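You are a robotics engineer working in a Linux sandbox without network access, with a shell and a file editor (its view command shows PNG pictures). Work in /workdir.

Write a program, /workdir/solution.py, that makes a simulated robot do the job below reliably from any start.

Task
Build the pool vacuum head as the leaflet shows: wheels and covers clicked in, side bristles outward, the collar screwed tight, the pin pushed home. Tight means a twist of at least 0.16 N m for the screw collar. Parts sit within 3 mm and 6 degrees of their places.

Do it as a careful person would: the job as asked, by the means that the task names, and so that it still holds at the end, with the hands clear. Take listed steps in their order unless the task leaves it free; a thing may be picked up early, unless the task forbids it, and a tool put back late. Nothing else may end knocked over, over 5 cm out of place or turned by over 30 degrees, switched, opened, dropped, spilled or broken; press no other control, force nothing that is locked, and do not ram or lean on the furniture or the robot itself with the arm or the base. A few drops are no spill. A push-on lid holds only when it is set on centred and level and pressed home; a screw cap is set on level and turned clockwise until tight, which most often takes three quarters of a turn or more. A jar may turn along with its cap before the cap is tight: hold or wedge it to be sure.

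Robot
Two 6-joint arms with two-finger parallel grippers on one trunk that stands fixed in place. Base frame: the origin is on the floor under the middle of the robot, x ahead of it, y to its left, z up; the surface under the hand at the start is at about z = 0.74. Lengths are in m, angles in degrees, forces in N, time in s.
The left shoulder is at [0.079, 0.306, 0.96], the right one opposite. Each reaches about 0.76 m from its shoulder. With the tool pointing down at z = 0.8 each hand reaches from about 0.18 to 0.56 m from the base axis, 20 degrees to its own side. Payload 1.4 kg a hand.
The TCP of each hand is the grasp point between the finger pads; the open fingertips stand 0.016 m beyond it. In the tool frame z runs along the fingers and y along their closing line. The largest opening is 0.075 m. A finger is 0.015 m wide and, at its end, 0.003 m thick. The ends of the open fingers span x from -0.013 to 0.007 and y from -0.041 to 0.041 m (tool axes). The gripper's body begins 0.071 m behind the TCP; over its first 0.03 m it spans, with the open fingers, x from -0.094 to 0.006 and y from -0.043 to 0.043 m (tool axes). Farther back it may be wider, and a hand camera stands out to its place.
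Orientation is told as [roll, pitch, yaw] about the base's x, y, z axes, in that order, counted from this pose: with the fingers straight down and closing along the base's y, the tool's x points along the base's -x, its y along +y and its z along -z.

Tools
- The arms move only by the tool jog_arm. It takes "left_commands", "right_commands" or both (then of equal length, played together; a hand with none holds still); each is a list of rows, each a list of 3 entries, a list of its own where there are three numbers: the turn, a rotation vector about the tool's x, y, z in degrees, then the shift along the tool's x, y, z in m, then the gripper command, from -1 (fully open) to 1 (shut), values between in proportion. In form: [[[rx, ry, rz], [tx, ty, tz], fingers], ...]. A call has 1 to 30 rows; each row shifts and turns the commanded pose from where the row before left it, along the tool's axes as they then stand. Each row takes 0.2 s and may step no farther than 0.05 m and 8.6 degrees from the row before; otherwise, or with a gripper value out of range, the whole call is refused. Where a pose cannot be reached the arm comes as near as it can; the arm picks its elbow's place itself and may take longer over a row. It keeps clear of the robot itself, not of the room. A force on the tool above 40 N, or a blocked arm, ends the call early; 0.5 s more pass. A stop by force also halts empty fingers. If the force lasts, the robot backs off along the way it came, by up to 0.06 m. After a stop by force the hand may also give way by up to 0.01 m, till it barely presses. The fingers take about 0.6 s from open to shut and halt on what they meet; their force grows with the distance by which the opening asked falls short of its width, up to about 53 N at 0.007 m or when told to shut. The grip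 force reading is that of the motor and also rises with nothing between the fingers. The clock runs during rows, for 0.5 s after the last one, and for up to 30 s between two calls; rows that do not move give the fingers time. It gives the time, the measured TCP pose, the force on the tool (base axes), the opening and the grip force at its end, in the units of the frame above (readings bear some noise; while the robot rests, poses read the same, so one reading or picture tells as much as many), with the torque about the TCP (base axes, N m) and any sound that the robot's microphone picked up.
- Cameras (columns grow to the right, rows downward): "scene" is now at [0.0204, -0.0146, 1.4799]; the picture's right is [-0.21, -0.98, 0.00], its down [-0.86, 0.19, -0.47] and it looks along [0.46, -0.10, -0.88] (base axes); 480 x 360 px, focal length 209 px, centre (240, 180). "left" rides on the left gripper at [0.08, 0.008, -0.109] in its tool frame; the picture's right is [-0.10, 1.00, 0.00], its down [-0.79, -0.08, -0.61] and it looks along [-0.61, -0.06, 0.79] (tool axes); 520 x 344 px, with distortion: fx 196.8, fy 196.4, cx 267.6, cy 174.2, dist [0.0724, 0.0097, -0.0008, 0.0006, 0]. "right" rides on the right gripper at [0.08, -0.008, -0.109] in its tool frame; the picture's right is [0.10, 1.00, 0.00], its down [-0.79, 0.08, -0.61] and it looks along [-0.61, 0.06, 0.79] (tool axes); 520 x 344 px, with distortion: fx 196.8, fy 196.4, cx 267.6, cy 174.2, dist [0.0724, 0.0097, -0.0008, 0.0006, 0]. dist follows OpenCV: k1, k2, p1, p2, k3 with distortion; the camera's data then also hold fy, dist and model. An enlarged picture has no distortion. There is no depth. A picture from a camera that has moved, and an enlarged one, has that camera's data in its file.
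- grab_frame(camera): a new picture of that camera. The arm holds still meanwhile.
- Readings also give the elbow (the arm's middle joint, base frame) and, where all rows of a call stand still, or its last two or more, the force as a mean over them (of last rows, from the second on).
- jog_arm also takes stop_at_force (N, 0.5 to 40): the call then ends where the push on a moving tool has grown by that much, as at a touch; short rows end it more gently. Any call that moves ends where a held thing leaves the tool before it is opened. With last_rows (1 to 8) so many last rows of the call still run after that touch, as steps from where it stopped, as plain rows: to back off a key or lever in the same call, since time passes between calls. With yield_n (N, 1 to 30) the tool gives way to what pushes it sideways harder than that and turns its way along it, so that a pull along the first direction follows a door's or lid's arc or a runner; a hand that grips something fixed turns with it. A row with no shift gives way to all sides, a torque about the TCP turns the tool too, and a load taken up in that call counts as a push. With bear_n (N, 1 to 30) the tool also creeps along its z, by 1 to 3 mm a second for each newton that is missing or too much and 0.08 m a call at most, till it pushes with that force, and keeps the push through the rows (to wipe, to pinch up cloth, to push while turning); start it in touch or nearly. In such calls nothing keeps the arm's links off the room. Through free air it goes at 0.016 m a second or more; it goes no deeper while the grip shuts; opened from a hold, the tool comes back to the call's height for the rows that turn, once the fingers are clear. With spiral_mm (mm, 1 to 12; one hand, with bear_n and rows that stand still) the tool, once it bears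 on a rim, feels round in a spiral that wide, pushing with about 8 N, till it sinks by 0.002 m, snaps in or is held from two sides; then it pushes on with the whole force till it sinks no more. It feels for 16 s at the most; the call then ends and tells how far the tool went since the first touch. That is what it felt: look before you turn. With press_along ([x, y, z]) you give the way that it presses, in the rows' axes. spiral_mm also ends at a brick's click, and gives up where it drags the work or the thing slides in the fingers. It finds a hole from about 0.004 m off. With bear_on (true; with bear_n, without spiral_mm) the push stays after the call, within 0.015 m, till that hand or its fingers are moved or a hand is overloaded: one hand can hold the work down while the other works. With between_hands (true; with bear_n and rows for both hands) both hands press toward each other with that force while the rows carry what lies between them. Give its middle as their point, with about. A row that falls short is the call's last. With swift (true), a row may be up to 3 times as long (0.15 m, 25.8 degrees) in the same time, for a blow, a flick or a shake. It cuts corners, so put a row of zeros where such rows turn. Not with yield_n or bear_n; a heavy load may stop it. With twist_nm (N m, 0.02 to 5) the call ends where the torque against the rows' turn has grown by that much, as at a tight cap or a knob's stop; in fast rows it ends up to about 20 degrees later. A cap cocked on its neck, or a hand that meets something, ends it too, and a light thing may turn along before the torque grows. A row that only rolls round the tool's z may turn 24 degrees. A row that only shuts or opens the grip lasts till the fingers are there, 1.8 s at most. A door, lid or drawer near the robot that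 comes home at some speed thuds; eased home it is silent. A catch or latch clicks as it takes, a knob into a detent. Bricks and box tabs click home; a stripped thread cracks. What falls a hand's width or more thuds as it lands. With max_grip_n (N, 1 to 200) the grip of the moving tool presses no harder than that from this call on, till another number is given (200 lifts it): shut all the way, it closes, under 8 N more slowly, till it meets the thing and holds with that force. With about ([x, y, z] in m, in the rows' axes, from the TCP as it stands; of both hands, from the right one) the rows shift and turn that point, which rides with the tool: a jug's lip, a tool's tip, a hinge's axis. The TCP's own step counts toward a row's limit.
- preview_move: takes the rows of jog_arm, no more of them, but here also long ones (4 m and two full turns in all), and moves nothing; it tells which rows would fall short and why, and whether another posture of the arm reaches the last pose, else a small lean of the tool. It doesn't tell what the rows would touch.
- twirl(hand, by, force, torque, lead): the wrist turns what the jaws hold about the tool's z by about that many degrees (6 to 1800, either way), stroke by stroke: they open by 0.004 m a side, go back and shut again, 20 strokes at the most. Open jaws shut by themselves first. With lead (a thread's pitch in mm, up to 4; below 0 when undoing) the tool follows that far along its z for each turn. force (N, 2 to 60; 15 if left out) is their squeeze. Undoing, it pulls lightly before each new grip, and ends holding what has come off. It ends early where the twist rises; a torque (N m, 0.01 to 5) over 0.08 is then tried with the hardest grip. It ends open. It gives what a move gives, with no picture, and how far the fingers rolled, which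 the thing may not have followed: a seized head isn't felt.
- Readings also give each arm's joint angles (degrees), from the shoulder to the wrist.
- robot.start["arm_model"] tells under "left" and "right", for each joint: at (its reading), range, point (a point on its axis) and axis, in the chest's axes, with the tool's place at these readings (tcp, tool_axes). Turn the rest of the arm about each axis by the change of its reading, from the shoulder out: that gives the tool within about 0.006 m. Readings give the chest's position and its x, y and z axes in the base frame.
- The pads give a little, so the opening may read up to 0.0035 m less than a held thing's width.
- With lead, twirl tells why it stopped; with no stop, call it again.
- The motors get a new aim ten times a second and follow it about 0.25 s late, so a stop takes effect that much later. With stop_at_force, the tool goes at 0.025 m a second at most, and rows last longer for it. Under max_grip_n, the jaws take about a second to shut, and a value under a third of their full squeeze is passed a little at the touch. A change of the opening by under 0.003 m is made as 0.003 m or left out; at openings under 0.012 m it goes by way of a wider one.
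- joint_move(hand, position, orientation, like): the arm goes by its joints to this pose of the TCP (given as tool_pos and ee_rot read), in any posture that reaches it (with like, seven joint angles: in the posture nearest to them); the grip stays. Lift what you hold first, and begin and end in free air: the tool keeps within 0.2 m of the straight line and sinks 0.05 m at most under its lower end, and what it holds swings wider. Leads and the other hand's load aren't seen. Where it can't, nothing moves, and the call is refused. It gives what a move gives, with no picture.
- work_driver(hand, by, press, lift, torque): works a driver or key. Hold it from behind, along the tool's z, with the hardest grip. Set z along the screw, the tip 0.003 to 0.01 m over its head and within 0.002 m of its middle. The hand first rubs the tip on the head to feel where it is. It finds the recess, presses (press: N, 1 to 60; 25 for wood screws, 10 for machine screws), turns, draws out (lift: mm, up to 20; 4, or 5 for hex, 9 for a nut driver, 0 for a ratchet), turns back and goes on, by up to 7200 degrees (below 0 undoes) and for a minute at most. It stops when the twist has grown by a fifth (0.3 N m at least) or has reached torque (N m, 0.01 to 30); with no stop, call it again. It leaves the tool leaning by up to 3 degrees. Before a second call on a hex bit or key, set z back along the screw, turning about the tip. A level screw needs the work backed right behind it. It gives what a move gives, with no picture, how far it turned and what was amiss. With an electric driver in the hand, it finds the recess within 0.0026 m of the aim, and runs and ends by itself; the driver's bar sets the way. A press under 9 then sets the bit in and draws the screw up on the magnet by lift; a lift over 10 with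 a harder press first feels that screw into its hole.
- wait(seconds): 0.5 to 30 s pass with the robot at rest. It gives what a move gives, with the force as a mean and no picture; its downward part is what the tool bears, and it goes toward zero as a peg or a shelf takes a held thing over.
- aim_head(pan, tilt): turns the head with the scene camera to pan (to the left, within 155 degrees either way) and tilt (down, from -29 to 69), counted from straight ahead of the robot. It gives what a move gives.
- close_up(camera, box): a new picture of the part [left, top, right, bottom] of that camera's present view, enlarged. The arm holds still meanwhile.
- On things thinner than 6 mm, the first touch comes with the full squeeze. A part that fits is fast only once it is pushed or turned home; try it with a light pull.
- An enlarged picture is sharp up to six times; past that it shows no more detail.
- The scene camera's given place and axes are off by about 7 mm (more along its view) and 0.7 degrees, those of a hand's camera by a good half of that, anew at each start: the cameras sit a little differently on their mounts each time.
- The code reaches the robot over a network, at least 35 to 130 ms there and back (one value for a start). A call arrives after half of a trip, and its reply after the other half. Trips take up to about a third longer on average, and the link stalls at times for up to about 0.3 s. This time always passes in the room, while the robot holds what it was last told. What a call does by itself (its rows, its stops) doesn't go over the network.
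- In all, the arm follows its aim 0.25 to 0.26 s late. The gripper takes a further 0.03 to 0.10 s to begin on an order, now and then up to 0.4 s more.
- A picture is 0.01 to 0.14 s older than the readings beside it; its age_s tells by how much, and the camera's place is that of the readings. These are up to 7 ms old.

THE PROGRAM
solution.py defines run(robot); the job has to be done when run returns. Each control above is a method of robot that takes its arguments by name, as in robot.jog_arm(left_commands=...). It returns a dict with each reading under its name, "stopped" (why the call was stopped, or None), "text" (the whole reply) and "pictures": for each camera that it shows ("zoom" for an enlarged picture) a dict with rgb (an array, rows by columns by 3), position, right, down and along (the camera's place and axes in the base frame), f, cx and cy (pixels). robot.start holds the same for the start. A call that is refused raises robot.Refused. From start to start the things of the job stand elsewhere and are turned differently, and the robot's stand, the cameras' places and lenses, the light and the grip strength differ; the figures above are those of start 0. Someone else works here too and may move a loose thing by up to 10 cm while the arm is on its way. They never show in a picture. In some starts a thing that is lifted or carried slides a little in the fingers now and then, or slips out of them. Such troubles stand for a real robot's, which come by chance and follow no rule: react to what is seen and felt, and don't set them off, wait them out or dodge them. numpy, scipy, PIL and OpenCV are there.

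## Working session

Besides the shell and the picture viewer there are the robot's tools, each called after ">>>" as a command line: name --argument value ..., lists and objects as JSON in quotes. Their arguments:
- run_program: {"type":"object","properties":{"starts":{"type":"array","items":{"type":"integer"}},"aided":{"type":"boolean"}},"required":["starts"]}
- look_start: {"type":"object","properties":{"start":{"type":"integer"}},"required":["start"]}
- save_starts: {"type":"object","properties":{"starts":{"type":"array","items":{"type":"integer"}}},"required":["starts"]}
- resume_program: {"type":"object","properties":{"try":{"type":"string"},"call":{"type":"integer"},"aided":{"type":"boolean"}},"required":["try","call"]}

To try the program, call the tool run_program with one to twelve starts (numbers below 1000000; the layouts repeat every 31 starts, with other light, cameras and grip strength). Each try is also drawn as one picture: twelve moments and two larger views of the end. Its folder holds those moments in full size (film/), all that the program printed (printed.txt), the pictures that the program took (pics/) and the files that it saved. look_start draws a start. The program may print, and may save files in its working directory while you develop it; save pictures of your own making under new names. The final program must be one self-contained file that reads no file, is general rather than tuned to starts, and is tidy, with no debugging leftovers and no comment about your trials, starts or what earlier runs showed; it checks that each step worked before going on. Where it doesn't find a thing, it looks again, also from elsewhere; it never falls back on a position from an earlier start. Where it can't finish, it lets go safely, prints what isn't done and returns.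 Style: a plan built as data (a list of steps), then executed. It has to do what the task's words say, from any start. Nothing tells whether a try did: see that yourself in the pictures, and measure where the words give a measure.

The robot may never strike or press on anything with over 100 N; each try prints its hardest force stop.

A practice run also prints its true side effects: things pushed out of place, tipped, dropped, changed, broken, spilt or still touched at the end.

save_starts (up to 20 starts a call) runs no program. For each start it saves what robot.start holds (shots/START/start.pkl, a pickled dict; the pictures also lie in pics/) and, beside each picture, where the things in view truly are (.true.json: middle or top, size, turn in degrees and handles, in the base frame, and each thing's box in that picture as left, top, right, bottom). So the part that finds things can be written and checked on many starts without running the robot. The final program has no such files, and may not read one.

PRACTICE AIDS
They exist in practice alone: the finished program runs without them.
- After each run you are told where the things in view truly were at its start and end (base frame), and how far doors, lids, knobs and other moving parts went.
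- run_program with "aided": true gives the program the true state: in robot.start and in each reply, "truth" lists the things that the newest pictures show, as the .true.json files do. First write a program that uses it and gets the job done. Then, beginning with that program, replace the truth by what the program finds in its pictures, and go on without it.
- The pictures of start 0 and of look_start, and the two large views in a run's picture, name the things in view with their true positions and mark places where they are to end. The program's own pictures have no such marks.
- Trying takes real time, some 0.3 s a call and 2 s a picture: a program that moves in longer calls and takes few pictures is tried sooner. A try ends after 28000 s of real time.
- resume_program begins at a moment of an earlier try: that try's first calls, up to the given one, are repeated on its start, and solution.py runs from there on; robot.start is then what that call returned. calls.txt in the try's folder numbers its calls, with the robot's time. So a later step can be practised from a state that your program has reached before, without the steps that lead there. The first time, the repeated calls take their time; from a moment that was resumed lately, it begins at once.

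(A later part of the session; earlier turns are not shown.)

```bash
cd /workdir && cat src/h_steps.py && cat src/e_bench.py
```

```text
# ---------------------------------------------------------------- the steps

class Job(Worker):
    def get_ready(self):
        if self.bench.deck is None:
            self.clear_view()
        self.survey()
        note('missing', [k.name for k in self.unseen()])  # DEV
        for arm in self.arms[::-1]:
            if len(arm.calibration.views) < 5:
                self.calibrate(arm)
        self.sweep()

    def free_seat(self, kind):
        """Of the seats that are still empty, the one farthest from the parts."""
        bench = self.bench
        middle = np.mean([t.T for t in bench.loose if t.kind is kind] or [bench.deck], 0)
        seats = [S for S in kind.seats if not any(t.kind is kind and apart(t.T, S) < 0.01 for t in bench.fitted)]
        return max(seats, key=lambda S: apart(bench.deck @ S, middle))

    def fetch(self, kind, seat):
        """Takes one of the loose parts of that kind, and gives its route."""
        for _ in range(4):
            route, things = Route(self.bench, self.arms, kind, seat), [t for t in self.bench.loose if t.kind is kind]
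            if not things:
                raise Lost(f'no {kind.name} is in sight')
            thing = route.choose(things)
            if np.isfinite(route.pick(thing)[0]):
                self.take(route, thing)
                return route
            self.make_room(route, thing)
        raise Trouble(f'the {kind.name} is out of reach')

    def bring(self, kind):
        """Brings one part of that kind to a seat, if need be by way of the table."""
        if self.hold and self.kind is not kind:
            self.put_down()
        seat, afresh = self.free_seat(kind), bool(self.hold)
        route = Route(self.bench, self.arms, kind, seat) if self.hold else self.fetch(kind, seat)
        for _ in range(6):
            tool, at_seat = route.place(self.arm, self.hold, afresh)
            note('place', at_seat, tool[:3, 3] * 1e3, 'q', self.arm.calibration.joints(tool) / DEG)  # DEV
            if at_seat:
                self.hush()
                return SEATINGS.get(kind, Seating)(self, seat, tool).run()
            self.set_down(tool)
            self.take(route, self.bench.loose[-1])
            afresh = False
        raise Trouble(f'the {kind.name} could not be brought to its seat')

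    def mount(self, kind, count):
        """Sees to it that so many parts of that kind are home, going by the last one's click or else by its looks."""
        bench = self.bench
        if sum(t.kind is kind for t in bench.fitted) < count:
            self.bring(kind)
        part = bench.fitted[-1]
        for _ in range(3):
            if kind.clicks and self.clicked():
                return
            T = self.sight_fitted(part)
            miss, inward = offset(part.T, T), np.array(kind.inward)
            high, aside = -miss[:3] @ inward / MM, norm(np.cross(miss[:3], inward)) / MM
            if aside > 2.2 or norm(np.cross(miss[3:], inward)) > 4.5 * DEG or high > max(kind.gates[-1][0] - 2.2, kind.proud):
                bench.fitted.remove(part)
                bench.loose.append(Thing(kind, bench.deck @ T, askew=True))
                raise Trouble(f'the {kind.name} is not in its seat')
            if high < kind.proud and not kind.clicks:
                return
            self.tamp(part)
        raise Trouble(f'the {kind.name} does not go home')

    def screw_collar(self):
        bench, collar = self.bench, self.bench.fitted[-1]
        poses = [bench.deck @ pose(collar.T[:3, 3] + UP * 2 * MM, rz(a * DEG)) for a in range(90, -91, -10)]
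        arm, tools = best_hold(self.arms, self.arm, poses, COLLAR.pinches, Relief(bench.obstacles(collar)), 7)
        tools, width = inv(bench.deck) @ tools, COLLAR.pinches[0].width + 11 * MM
        self.reach_on_deck(arm, tools[0], width)
        for stroke in range(24):
            arm.trim(bench.deck @ tools[0], FINGERTIPS, 1.5 * MM)
            arm.shut(30)
            q0, d0 = arm.T, bench.deck  # DEV
            try:
                arm.follow([arm.calibration.joints(bench.deck @ shifted(T, -UP * 3 * MM)) for T in tools[1:]], 2.5 * DEG,
                           learn=False, twist_nm=0.3)
            except Halted as halt:
                note('halted', halt)  # DEV
            note('stroke', stroke, 'w %.1f' % (arm.opening * 1e3), offset(q0, arm.T) / np.repeat([MM, DEG], 3), np.round(arm.reply[arm.side + '_moment'], 2).tolist(), np.array(arm.reply[arm.side + '_wrist_force']))  # DEV
            rest = angle((inv(bench.deck @ tools[-1]) @ arm.T)[:3, :3])
            arm.relax()
            arm.open(width)
            self.sight_fitted(collar)
            note('deck moved', offset(d0, bench.deck) / np.repeat([MM, DEG], 3))  # DEV
            if rest > 10 * DEG and stroke > 1:
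                break
            arm.follow([arm.calibration.joints(bench.deck @ T) for T in tools[-2::-1]])
            self.sight_seat(6 * MM)
        arm.rise(0.04)

    def push_pin(self):
        bench, pin = self.bench, self.bench.fitted[-1]
        out = max(0, (pin.T - self.sight_fitted(pin))[1, 3] / MM)
        grip = pinches((54, -4.5 - out / 2, 36), 61, [0], [39])[0].tool
        arm = min(self.arms, key=lambda arm: reach_cost(arm, (bench.deck @ grip)[None], [0 * UP])[0] + (arm is not self.arm))
        self.hush()
        self.reach_on_deck(arm, grip, WIDEST, 0.04)
        arm.trim(bench.deck @ grip, FINGERTIPS, 1.5 * MM)
        note('squeeze at', offset(grip, inv(bench.deck) @ arm.T) / np.repeat([MM, DEG], 3), np.array(arm.reply[arm.side + '_wrist_force']))  # DEV
        for force in (6, 12, 20, 30, 50):
            arm.shut(force)
            note('squeeze', force, 'w %.1f' % (arm.opening * 1e3), arm.reply[arm.side + '_grasp_force'])  # DEV
        arm.open(WIDEST)
        arm.rise(0.04)
        self.sight_fitted(pin)

    def recover(self, trouble):
        """Gets the hand clear after a step has failed, and finds again what is lost."""
        lost = isinstance(trouble, Lost)
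        if self.arm:
            try:
                self.check_grip()
            except Lost:
                lost = True
            if not self.hold:
                self.arm.open(max(self.arm.opening, 0.03))
            self.arm.rise(max(0.01, min(0.06, TABLE + 0.16 - self.arm.T[2, 3])))
        if lost and self.bench.deck is not None:
            self.survey()
            self.sweep()

    def attempt(self, action, *arguments):
        """Does a step, in several tries if need be; gives what is amiss if none succeeds."""
        trouble = None
        for _ in range(5):
            try:
                if trouble:
                    self.recover(trouble)
                return action(self, *arguments)
            except (Trouble, self.robot.Refused) as error:
                trouble = error
                note('TROUBLE', repr(error))  # DEV
        return trouble

    def give_up(self):
        """Sets down what the hand holds, and takes the hands clear."""
        with suppress(Trouble, self.robot.Refused):
            self.recover(None)
            if self.hold:
                self.put_down()
            self.park()


def plan():
    steps = [('find the parts and calibrate the arms', Job.get_ready)]
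    for kind in PARTS:
        count = len(kind.seats)
        steps += [(f'fit the {kind.name}' + f' no. {n}' * (count > 1), Job.mount, kind, n) for n in range(1, count + 1)]
        steps += [('screw the collar tight', Job.screw_collar)] * (kind is COLLAR)
    return steps + [('push the pin home', Job.push_pin), ('take the hands clear', Job.park)]


def run(robot):
    job, steps = Job(robot), plan()
    for i, (name, *step) in enumerate(steps):
        trouble = job.attempt(*step)
        if trouble:
            job.give_up()
            print(f'Could not {name}: {trouble}.')
            print('Not done:', '; '.join(step[0] for step in steps[i:-1]))
            return
    print('The vacuum head is built.')


# ---------------------------------------------------------------- what is where

def leaflet_shape():
    """The room that the leaflet takes up behind the deck."""
    s = Shape()
    for i in range(6):
        s.box((255 + 15 * i, 420), (-225, 225), (0, 50 + 50 * i), False)
    return s


def trunk_shape():
    """The room that the robot's own stand and shoulders take up."""
    s = Shape()
    s.box((-150, 170), (-450, 450), (740, 900), False)
    for y in (-300, 0, 300):
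        s.drum(70, 900, 1080, at=(60 * bool(y), y))
    return s


LEAFLET = leaflet_shape()
UNSEEN = block_shape(300, 700, 124)                     # the room in which the tallest part may stand
TRUNK = trunk_shape(), pose()


def level(T):
    return turned(T, turn_onto(T[:3, 2], UP))


def apart(A, B):
    return norm((A - B)[:2, 3])


@dataclass(eq=False)
class Thing:
    kind: Kind
    T: np.ndarray
    askew: bool = False                                 # it lies on something uneven


class Bench:
    """The deck, the parts fitted to it (in its frame) and the loose things on the table."""

    def __init__(self, robot):
        self.robot, self.deck, self.middle = robot, None, None
        self.fitted, self.loose, self.mistaken, self.carried = [], [], [], None

    def assembly(self, without=None):
        return [(DECK.shape, self.deck)] + [(t.kind.shape, self.deck @ t.T) for t in self.fitted if t is not without]

    def solids(self, without=None, near=None):
        things = [(t.kind.shape, t.T) for t in self.loose if t is not without]
        return [(s, T) for s, T in self.assembly(without) + things
                if near is None or apart(T, near) < (0.3 if s in (DECK.shape, TRAY.shape) else 0.15)]

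    def obstacles(self, without=None):
        return self.solids(without) + [(LEAFLET, pose(self.middle)), TRUNK]

    def airspace(self):
        """The obstacles, and all the room that the fork may take up if it has not been found."""
        return self.obstacles() + [(UNSEEN, pose(self.middle + [0.1, 0, 0]))] * self.missing(FORK)

    def top(self):
        return max(apply(T, np.vstack(shape.corners))[:, 2].max() for shape, T in self.assembly())

    def on_table(self, P, inset=0.0):
        x, y = np.moveaxis(P[..., :2] - self.middle[:2], -1, 0)
        return ((x > inset - 0.195) & (x < 0.42 - inset) & (abs(y) < 0.645 - inset)
                & ((x < 0.265 - inset) | (abs(y) > 0.235 + inset)))

    def missing(self, kind):
        return max(1, len(kind.seats)) - sum(t.kind is kind for t in self.loose + self.fitted) - (self.carried is kind)

    def overview(self):
        """Finds the deck and the loose things with the scene camera."""
        pic = mosaic(self.robot)
        P = pic.ground(TABLE + PLATE)
        ahead = ((abs(P[..., 0] - 0.42) < 0.32) & (abs(P[..., 1]) < 0.5)).astype(np.float32)
        guesses = [DECK.lying(rz(a * DEG), *pic.on_plane(u, UP * (TABLE + PLATE))[:2])
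                   for u in blobs(pic, DECK, ahead, 1) for a in range(-40, 41, 2)]
        if not guesses:
            raise Trouble('the deck is not in sight')
        others = []
        T = search(DECK_PLATE, 'blue', guesses, pic, others, 0.14)[0][1]
        T = fit(DECK_PLATE, T, [pic], belief((10, 10, 8), (0.2, 0.2, 5)), others, (10, 6, 3), tone='blue')[0]
        T, quality = fit(DECK.shape, T, [pic], belief((10, 10, 8), (0.2, 0.2, 5)), others, (3, 2))
        if quality < 0.2:
            raise Trouble('the deck is not in sight')
        flat = shifted(level(T), UP * (TABLE + PLATE - T[2, 3]))
        pic.T = flat @ inv(T) @ pic.T
        if self.deck is None or apart(flat, self.deck) > 0.02 or angle(flat[:3, :3].T @ self.deck[:3, :3]) > 3 * DEG:
            self.deck = flat
        if self.middle is None:
            self.middle = np.array([*flat[:2, 3], TABLE])
        self.survey(pic, [], 2.0, self.mistaken)

    def survey(self, pic, hand, radius, mistaken=(), around=None):
        """Finds anew all the loose things that the picture shows within that radius."""
        P = pic.ground(TABLE + 0.015)
        around = pose(self.middle) if around is None else around
        free = self.on_table(P) & (np.linalg.norm(P[..., :2] - around[:2, 3], axis=2) < radius)
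        self.loose = [t for t in self.loose if apart(t.T, around) > radius - 0.02 or t.kind in (TRAY, STAND) and hand
                      or share_seen(t.kind.shape, t.T, pic, hand + self.solids(t, t.T)) < 0.7]
        for shape, T in hand + self.assembly():
            free &= cv2.dilate(pic.cover(shape, T), np.ones((5, 5))) == 0
        for kinds in ([FORK], [SWIVEL], [COLLAR], [TRAY], [RING, COVER, PIN], [STAND], [BRUSH, WEIGHT, WHEEL]):
            kinds = [kind for kind in kinds if self.missing(kind) > 0]
            unclaimed = free.copy()
            for thing in self.loose:
                if thing.kind not in (TRAY, STAND) or STAND in kinds:
                    unclaimed &= cv2.dilate(pic.cover(thing.kind.shape, thing.T), np.ones((5, 5))) == 0
            found = [f for kind in kinds for f in self.candidates(kind, pic, hand, unclaimed.astype(np.float32))]
            for score, kind, T in sorted(found, key=lambda f: f[1].plain - f[0]):
                if (self.missing(kind) > 0 and score > kind.plain and not self.taken(kind, T, pic)
                        and not any(k is kind and apart(T, M) < 0.025 for k, M in mistaken)):
                    self.loose.append(Thing(kind, kind.like(T, self.deck)))
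                    dev_fit('survey', kind.name, score, T)  # DEV

    def candidates(self, kind, pic, hand, free):
        heights = {FORK: (0.02, 0.06, 0.11), SWIVEL: (0.01, 0.055)}.get(kind, [kind.lying(np.eye(3), 0, 0)[2, 3] - TABLE])
        for u in blobs(pic, kind, free, 14 if kind.tone in ('white', 'grey', 'dark') else 3 + self.missing(kind)):
            places = [pic.on_plane(u, UP * (TABLE + h)) for h in heights]
            guesses = [T for p in places for T in kind.guesses(*p[:2], {TRAY: 5, FORK: 30}.get(kind, 15))]
            others = hand + [(t.kind.shape, t.T) for t in self.loose
                             if t.kind in (FORK, SWIVEL) and apart(t.T, guesses[0]) < 0.2]
            score, T = match(kind, guesses, pic, others, {TRAY: 0.13, FORK: 0.04}.get(kind, 0.025))[0]
            if share_seen(kind.shape, T, pic, others) > 0.35:
                yield score, kind, T

    def taken(self, kind, T, pic):
        """Whether another thing already accounts for that place or for that part of the picture."""
        mask = pic.cover(kind.shape, T)
        return any(apart(T, t.T) < 0.024 or (mask & pic.cover(t.kind.shape, t.T)).sum() > 0.6 * mask.sum()
                   for t in self.loose if (t.kind.tone == 'card') == (kind.tone == 'card'))

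    def inspect(self, arm, thing, rough):
        """Measures a loose thing with the hand's camera; False if it is not there."""
        kind, hand = thing.kind, [(hand_shape(arm.opening), arm.T)]
        others, poses = hand + self.solids(thing, thing.T), [thing.T]
        if rough:
            wide = arm.picture()
            guesses = poses if thing.askew else kind.guesses(*thing.T[:2, 3], 12)
            poses = [T for _, T in match(kind, guesses, wide, hand, 0.03, 5)]
        close = arm.picture(poses[0][:3, 3], 1.7 if kind is FORK else 2.5)
        info, found = belief((5, 5, 3), (4, 4, 8) if kind is WHEEL or thing.askew else (1, 1, 8)), []
        expected = (lambda T: T) if thing.askew else kind.settled
        for T in poses:
            T, quality = fit(kind.shape, T, [close], info, others, (4, 2, 1, 0.6), expected(T))
            found.append((rating(kind, T, quality, close, others), T))
        T = max(found, key=lambda f: f[0])[1]
        T, quality = measure(kind.shape, T, [close], info, others, expected(T))
        score = rating(kind, T, quality, close, others)
        dev_fit('inspect', kind.name, (score, quality), T, close, kind.shape, others)  # DEV
        if quality < 0.22 or score < 0.7 * kind.plain:
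            return False
        thing.T = kind.like(T, thing.T)
        if rough:
            self.check_neighbours(wide, hand, thing)
        return True

    def check_neighbours(self, pic, hand, thing):
        for other in self.loose:
            if other is not thing and apart(other.T, thing.T) < 0.16:
                others = hand + self.solids(other, other.T)
                if share_seen(other.kind.shape, other.T, pic, others) > 0.7:
                    score, T = match(other.kind, [other.T], pic, hand, 0.025)[0]
                    if score > other.kind.plain:
                        other.T = T

    def sight_deck(self, pics, hand, reach):
        """The deck's pose, within reach of where it was, in a whole and an enlarged picture; and how well it fits."""
        dev_deck(self, pics, hand, reach)  # DEV
        others, T = hand + self.assembly()[1:], self.deck
        for reaches in [(30, 20), (12, 8), (5, 3)][reach <= 20 * MM:]:
            info = belief(reach / MM / 2, reach / MM / 8)
            T = Outline(DECK.shape, T, pics[:1], others, 'blue').fit(T, info, reaches, self.deck)[0]
        T = Outline(DECK.shape, T, pics, others, gap=8).best([self.deck, T], belief(6, 2), 4, 0.005)[0]
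        T, quality = fit(DECK.shape, T, pics, belief(5, 2), others, (1.2, 0.7))
        dev_fit('deck', 'deck', quality, T, pics[-1], DECK.shape, others)  # DEV
        return T, quality

    def glimpse_deck(self, pic, hand):
        """The same from an enlarged picture alone, for when the hand has hardly moved."""
        others, info = hand + self.assembly()[1:], belief((3, 3, 0.5), (0.15, 0.15, 1))
        T = Outline(DECK.shape, self.deck, [pic], others, gap=7).best([self.deck], info, 3, 0.005, self.deck)[0]
        T, quality = fit(DECK.shape, T, [pic], info, others, (1.2, 0.6), self.deck)
        dev_fit('deck', 'glimpse', quality, T, pic, DECK.shape, others)  # DEV
        return T, quality
```

```bash
cd /workdir && cat src/f_plan.py
```

```text
# ---------------------------------------------------------------- room to move

def cloud(shape, gap):
    """Points, about gap apart, along the edges and across the faces of the shape's solids."""
    points = []
    for corners in shape.corners:
        for a, b, c in corners[ConvexHull(corners).simplices]:
            n = int(max(norm(a - b), norm(b - c), norm(c - a)) / gap) + 1
            w = grid(np.arange(n + 1), np.arange(n + 1)) / n
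            w = w[w.sum(1) <= 1.001]
            points.append(a + w @ [b - a, c - a])
    points = np.vstack(points)
    points = points[np.argsort(-np.linalg.norm(points - points.mean(0), axis=1))]
    return points[np.unique(np.round(points / gap), axis=0, return_index=True)[1]].astype(np.float32)


@lru_cache(maxsize=64)
def finger_cloud(width):
    """The fingers, shut on a thing of that width and let go of it."""
    shut, loose = (cloud(finger_shape(w), 4 * MM) for w in (width + 3 * MM, min(WIDEST, width + 14 * MM)))
    keep = np.arange(len(shut)) % 4 == 0
    return np.r_[shut[(shut[:, 2] > 0) | keep], loose[loose[:, 2] > 0], loose[loose[:, 2] <= 0][::3]]


def body_cloud():
    s = Shape()
    s.box((-94, 8), (-47, 47), (-105, -68), False)
    s.drum(38, -200, -105, at=(-44, 0))
    s.box((66, 97), (-23, 23), (-128, -95), False)
    s.box((0, 66), (-15, 15), (-135, -112), False)
    return cloud(s, 15 * MM)


BODY = body_cloud()
GUARDS = np.array([(x, y * c, z, r) for c in SIGNS for x, y, z, r in (      # balls that the robot keeps off its stand
    (-3, 35, -5, 36), (-3, 50, -49, 35), (77, 5, -128, 41), (-82, 46, -60, 40))]) * MM
STAND_EDGE = np.array([0.143, 0.85])
EYE, SIGHT = np.array([80, 0, -109]) * MM, unit([-0.42, 0, 0.9])


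def placed(poses, points):
    poses = poses.astype(np.float32)
    return points @ poses[..., :3, :3].swapaxes(-1, -2) + poses[..., None, :3, 3]


class Relief:
    """The height of whatever stands on the table, with a narrow, a middling and a wide margin around it."""
    CELL, CORNER = 2 * MM, np.float32([-0.4, -1.0])

    def __init__(self, solids):
        top = np.full((1000, 700), TABLE, np.float32)
        for P in sorted((apply(T, c) for shape, T in solids for c in shape.corners), key=lambda P: P[:, 2].max()):
            hull = cv2.convexHull(np.round((P[:, :2] - self.CORNER) / self.CELL).astype(np.int32))
            cv2.fillConvexPoly(top, hull, float(max(TABLE, P[:, 2].max())))
        self.maps = [cv2.dilate(top, cv2.getStructuringElement(cv2.MORPH_ELLIPSE, (n, n))) for n in (3, 9, 19)]

    def gap(self, P, margin):
        """How high the lowest of the points P is over what is under it."""
        cell = np.clip((P[..., :2] - self.CORNER) / self.CELL + 0.5, 0, [699, 999]).astype(int)
        return (P[..., 2] - self.maps[margin][cell[..., 1], cell[..., 0]]).min(-1)


def reach_cost(arm, tools, shifts):
    """How awkward the tool poses are for the arm, also when so shifted; infinite where it can't take them."""
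    leeway = np.min([arm.chain.leeway(arm.calibration.rough_joints(pose(d) @ tools)) for d in shifts], 0)
    lean = np.arccos(np.clip(-tools[..., 2, 2], -1, 1))
    x, z = np.moveaxis(np.maximum(placed(tools, GUARDS[:, :3])[..., ::2] - STAND_EDGE, 0), -1, 0)
    room = (np.hypot(x, z) - GUARDS[:, 3]).min(-1)
    cost = ((lean / (30 * DEG)) ** 2 + (np.maximum(0, 22 * DEG - leeway) / (14 * DEG)) ** 2
            + (np.maximum(0, 50 * MM - room) / (20 * MM)) ** 2)
    return np.where((leeway > 2 * DEG) & (lean < 58 * DEG) & (room > 12 * MM), cost, np.inf)


def crowding_cost(tools, width, relief):
    """How near the hand comes to things, and whether they block its camera; infinite where it would touch."""
    fingers, body = placed(tools, finger_cloud(width)), placed(tools, BODY)
    sight = placed(tools, np.float32(np.linspace(EYE, FINGERTIPS, 14)[:-2]))
    cost = 0.8 * (relief.gap(fingers, 1) < 0) + 1.0 * (relief.gap(body, 2) < 15 * MM) + 1.5 * (relief.gap(sight, 0) < 0)
    return np.where((relief.gap(fingers, 0) > 0.5 * MM) & (relief.gap(body, 1) > 5 * MM), cost, np.inf)


def hold_costs(arm, poses, turns, holds, relief, shifts):
    """For each pose of a part and each hold: the cost with the best of the turns, and the tool's pose."""
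    turns = np.array([pose(R=R) for R in turns])
    tools = np.array(poses)[:, None, None] @ turns @ np.array([hold.tool for hold in holds])[:, None]
    cost = reach_cost(arm, tools, shifts)
    rank = np.argsort(np.argsort(cost, -1), -1)
    cost[rank >= max(3, 200 // len(poses))] = np.inf
    for i, hold in enumerate(holds):
        open_ = np.isfinite(cost[:, i])
        if open_.any():
            cost[:, i][open_] += hold.cost + crowding_cost(tools[:, i][open_], hold.width, relief)
    best = cost.argmin(-1)[..., None]
    return np.take_along_axis(cost, best, -1)[..., 0], np.take_along_axis(tools, best[..., None, None], 2)[:, :, 0]


class Route:
    """The cheapest ways to bring a part of some kind to a seat, if need be by setting it down on the way.
    With `clear_of` it has to be set down, and well away from that pose."""
    RELAY = 4.0
    LIFTS = (UP * 0, UP * 0.045)

    def __init__(self, bench, arms, kind, seat, clear_of=None):
        self.bench, self.arms, self.kind, self.seat, self.clear_of = bench, arms, kind, seat, clear_of
        self.spots, self.relays = None, 0

    def to_seat(self, arm, holds, relief, hover=True):
        kind, inward = self.kind, self.bench.deck[:3, :3] @ self.kind.inward
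        before = -inward * (kind.gates[0][0] + 12) * MM
        T = shifted(self.bench.deck @ self.seat, -inward * kind.short * MM)
        shifts = (0 * UP, before, before + UP * 0.02) if hover else [0 * UP]
        cost, tools = hold_costs(arm, [T], kind.either or kind.same, holds, relief, shifts)
        return np.where([hold.fits for hold in holds], cost[0], np.inf), tools[0]

    def places(self, relief):
        """Free places on the table; for a part that is put aside, also far from the deck."""
        places = grid(np.arange(0.24, 0.62, 0.012), np.arange(-0.6, 0.6, 0.012), [TABLE + MM])
        radius = np.linalg.norm(np.vstack(self.kind.shape.corners)[:, :2], axis=1).max()
        ring = np.c_[np.r_[circle(12), circle(6) / 2] * radius, np.zeros(18)]
        free = self.bench.on_table(places, radius + 0.015) & (relief.gap(places[:, None] + ring, 2) > 0)
        if self.clear_of is None:
            free &= abs(places[:, 1]) < 0.42
        else:
            free &= np.linalg.norm(places - self.clear_of[:3, 3], axis=1) > 0.24
        places = places[free]
        return places[spread(places[:, :2], 28, np.linalg.norm(places[:, :2] - [0.3, 0], axis=1).argmin(), 0.04)]

    def find_spots(self, thing):
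        """Poses in which to set the part down, and what it costs to go on from each."""
        kind, relief = self.kind, Relief(self.bench.obstacles(thing))
        lies = [(kind.lying(rz(a * DEG) @ R, x, y, 0), self.RELAY + 4 * i) for x, y, _ in self.places(relief)
                for i, R in enumerate(kind.rests) for a in range(0, max(1, 360 if i else kind.period), 30)]
        poses, tolls = (np.array(x) for x in zip(*lies))
        there = np.array([hold_costs(arm, poses, kind.same, kind.pinches, relief, self.LIFTS)[0] for arm in self.arms])
        onward = direct = np.array([self.to_seat(arm, kind.pinches, relief)[0] for arm in self.arms])
        for _ in range(3):
            rest = tolls + (there + onward[:, None]).min((0, 2))
            onward = np.minimum(direct, (there + rest[:, None]).min(1))
        if self.clear_of is not None:
            others = [t.T for t in self.bench.loose if t is not thing] + [self.bench.deck @ S for S in BRUSH.seats]
            rest = np.minimum(rest, 20) / 4 + [(0.25 / min(apart(T, other) for other in others)) ** 2 for T in poses]
            onward = (there + rest[:, None]).min(1)
        self.spots = poses, rest, onward

    def options(self, thing):
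        """Every way to take the thing: its cost, the arm, the hold and the tool's pose."""
        kind, relief = self.kind, Relief(self.bench.obstacles(thing))
        sunk = UP * max(0, TABLE - kind.bottom(thing.T))
        for i, arm in enumerate(self.arms):
            cost, tools = hold_costs(arm, [shifted(thing.T, sunk)], kind.same, kind.pinches, relief, self.LIFTS)
            onward = self.spots[2][i] if self.spots else self.to_seat(arm, kind.pinches, relief)[0]
            for c, hold, tool in zip(cost[0] + onward, kind.pinches, tools[0]):
                yield c, arm, hold, shifted(tool, -sunk)

    def pick(self, thing, near=None):
        """The best way to take the thing; one near a given arm and pose is preferred."""
        def rank(option):
            cost, arm, _, tool = option
            return cost + 0.7 * (near is not None and (near[0] is not arm or angle((inv(tool) @ near[1])[:3, :3]) > 0.26))
        best = min(self.options(thing), key=rank)
        if not self.spots and (best[0] > self.RELAY + 1 or self.clear_of is not None):
            self.find_spots(thing)
            best = min(self.options(thing), key=rank)
        return best

    def choose(self, things):
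        """The thing that is best taken next."""
        things = sorted(things, key=lambda thing: min(option[0] for option in self.options(thing)))
        if self.pick(things[0])[0] > self.RELAY + 1:
            things.sort(key=lambda thing: self.pick(thing)[0])
        return things[0]

    def place(self, arm, hold, afresh=False):
        """Where to take a part that is so held: the tool's pose there, and whether that is at the seat."""
        relief = Relief(self.bench.obstacles())
        (cost,), (tool,) = self.to_seat(arm, [hold], relief)
        if not np.isfinite(cost):
            (cost,), (tool,) = self.to_seat(arm, [hold], relief, hover=False)
            cost += 3
        cost += 100 * afresh
        if cost > self.RELAY + 2 + 2 * self.relays:
            if not self.spots:
                self.find_spots(None)
            poses, rest, _ = self.spots
            costs, tools = hold_costs(arm, poses, self.kind.same, [hold], relief, self.LIFTS)
            costs = costs[:, 0] + np.minimum(rest, 50) + 2 * np.linalg.norm(poses[:, :2, 3] - arm.T[:2, 3], axis=1)
            if costs.min() < cost:
                self.relays += 1
                return tools[costs.argmin(), 0], False
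        if not np.isfinite(cost):
            raise Trouble('there is no place within reach for it')
        return tool, True


def best_hold(arms, busy, poses, holds, relief, span=1):
    """The arm, and its tool's poses, with which to hold a part through `span` successive ones of these poses."""
    options = []
    for arm in arms:
        cost, tools = hold_costs(arm, poses, [np.eye(3)], holds, relief, (0 * UP, 0.025 * UP))
        for i, j in np.ndindex(len(poses) - span + 1, len(holds)):
            options.append((cost[i:i + span, j].max() + 0.7 * (arm is not busy), arm, tools[i:i + span, j]))
    cost, arm, tools = min(options, key=lambda o: o[0])
    note('best hold', '%.1f' % cost, arm.side, arm.calibration.joints(tools[0]) / DEG, arm.calibration.joints(tools[-1]) / DEG)  # DEV
    if not np.isfinite(cost):
        raise Trouble('neither hand gets at it')
    return arm, tools


def best_pull(arms, thing, relief):
    """The arm, the tool's pose with the fingertips on or just behind a part, and the way to draw it from there."""
    kind, options = thing.kind, []
    top, half = np.r_[thing.T[:2, 3], kind.top(thing.T) - MM], abs(kind.shape.corners[0]).max(0)
    for arm in arms:
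        x, y, _ = top - arm.chain.root
        heading = rz(np.arctan2(y, x))
        turns = [heading @ ry(-a) @ rz(h) @ DOWN for a, h in grid(np.arange(20, 58, 6), [-90, -45, 0, 45, 90]) * DEG]
        for aside in (0, -25, 25, -45, 45):
            out = heading @ rz(aside * DEG)[:, 0]
            track = top - np.outer(np.linspace(0, 0.08, 9), out)
            if relief.gap(track * [1, 1, 0] + UP * (TABLE + MM), 2) < 0:
                continue
            for beyond in np.linspace(0, (half / np.maximum(abs(out @ thing.T[:3, :3]), 1e-6)).min() + 8 * MM, 6):
                tools = np.array([pose(top + out * beyond, R) @ pose([0, 0, -16 * MM]) for R in turns])
                cost = reach_cost(arm, tools, (0 * UP, 0.025 * UP, -0.07 * out)) / 4 + abs(aside) / 45 - beyond / 0.01
                cost += sum(crowding_cost(pose(UP * 5 * MM - out * d) @ tools, 0, relief) for d in (0, 0.035, 0.07)) / 3
                options.append((cost.min(), arm, tools[cost.argmin()], -0.07 * out))
    cost, *best = min(options, key=lambda o: o[0], default=[np.inf])
    if not np.isfinite(cost):
        raise Trouble(f'the {kind.name} is out of reach')
    return best


def spread(points, count, first, least=0.0):
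    """Indices of up to so many points that lie far from each other."""
    chosen, distance = [first], np.linalg.norm(points - points[first], axis=1)
    while len(chosen) < count and distance.max() > least:
        chosen.append(distance.argmax())
        distance = np.minimum(distance, np.linalg.norm(points - points[chosen[-1]], axis=1))
    return chosen


def viewpoints(arm, point, distances, relief, clear=0.03):
    """Tool poses from which the hand's camera looks down at the point past the fingertips, and their joints."""
    tools = np.array([pose(point, rz(h) @ ry(-a) @ rx(b) @ DOWN) @ pose(-EYE - SIGHT * d) for h, a, b, d in
                      grid(np.arange(0, 360, 15) * DEG, np.array([-30, -15, 0, 12, 25]) * DEG,
                           np.array([-15, 0, 15]) * DEG, distances)])
    q = arm.calibration.rough_joints(tools)
    good = arm.chain.leeway(q) > 12 * DEG
    good[good] = relief.gap(placed(tools[good], np.r_[BODY, finger_cloud(WIDEST)]), 2) > clear
    return tools[good], q[good]


def way_over(arm, goal, relief, load):
    """The lowest path by which the tool, with a load's points, passes from over its place to over the goal."""
    points = np.r_[BODY, finger_cloud(round(arm.opening, 3))[::3], load].astype(np.float32)
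    ends, best = (arm.T, goal), (np.inf, None)
    for height in np.arange(min(T[2, 3] for T in ends), 1.1, 0.012):
        a, b = (arm.calibration.joints(shifted(T, UP * max(0, height - T[2, 3]))) for T in ends)
        middle = arm.calibration.pose((a + b) / 2)
        outward = unit((middle[:3, 3] - arm.chain.root) * [1, 1, 0])
        for detour in (0, -0.06, 0.06, -0.12, -0.18) if apart(*ends) > 0.12 else (0,):
            via = arm.calibration.joints(shifted(middle, outward * detour + UP * max(0, height - middle[2, 3])))
            path = np.r_[np.linspace(a, via, 16), np.linspace(via, b, 16)[1:]]
            cost = height + 0.15 * abs(detour)
            if cost < best[0] and relief.gap(placed(np.array([arm.calibration.pose(q) for q in path]), points),
                                             2).min() > 12 * MM:
                best = cost, (a, via, b)
        if height > best[0]:
            break
    if best[1] is None:
        raise Trouble('there is no free way')
    return best[1]
```

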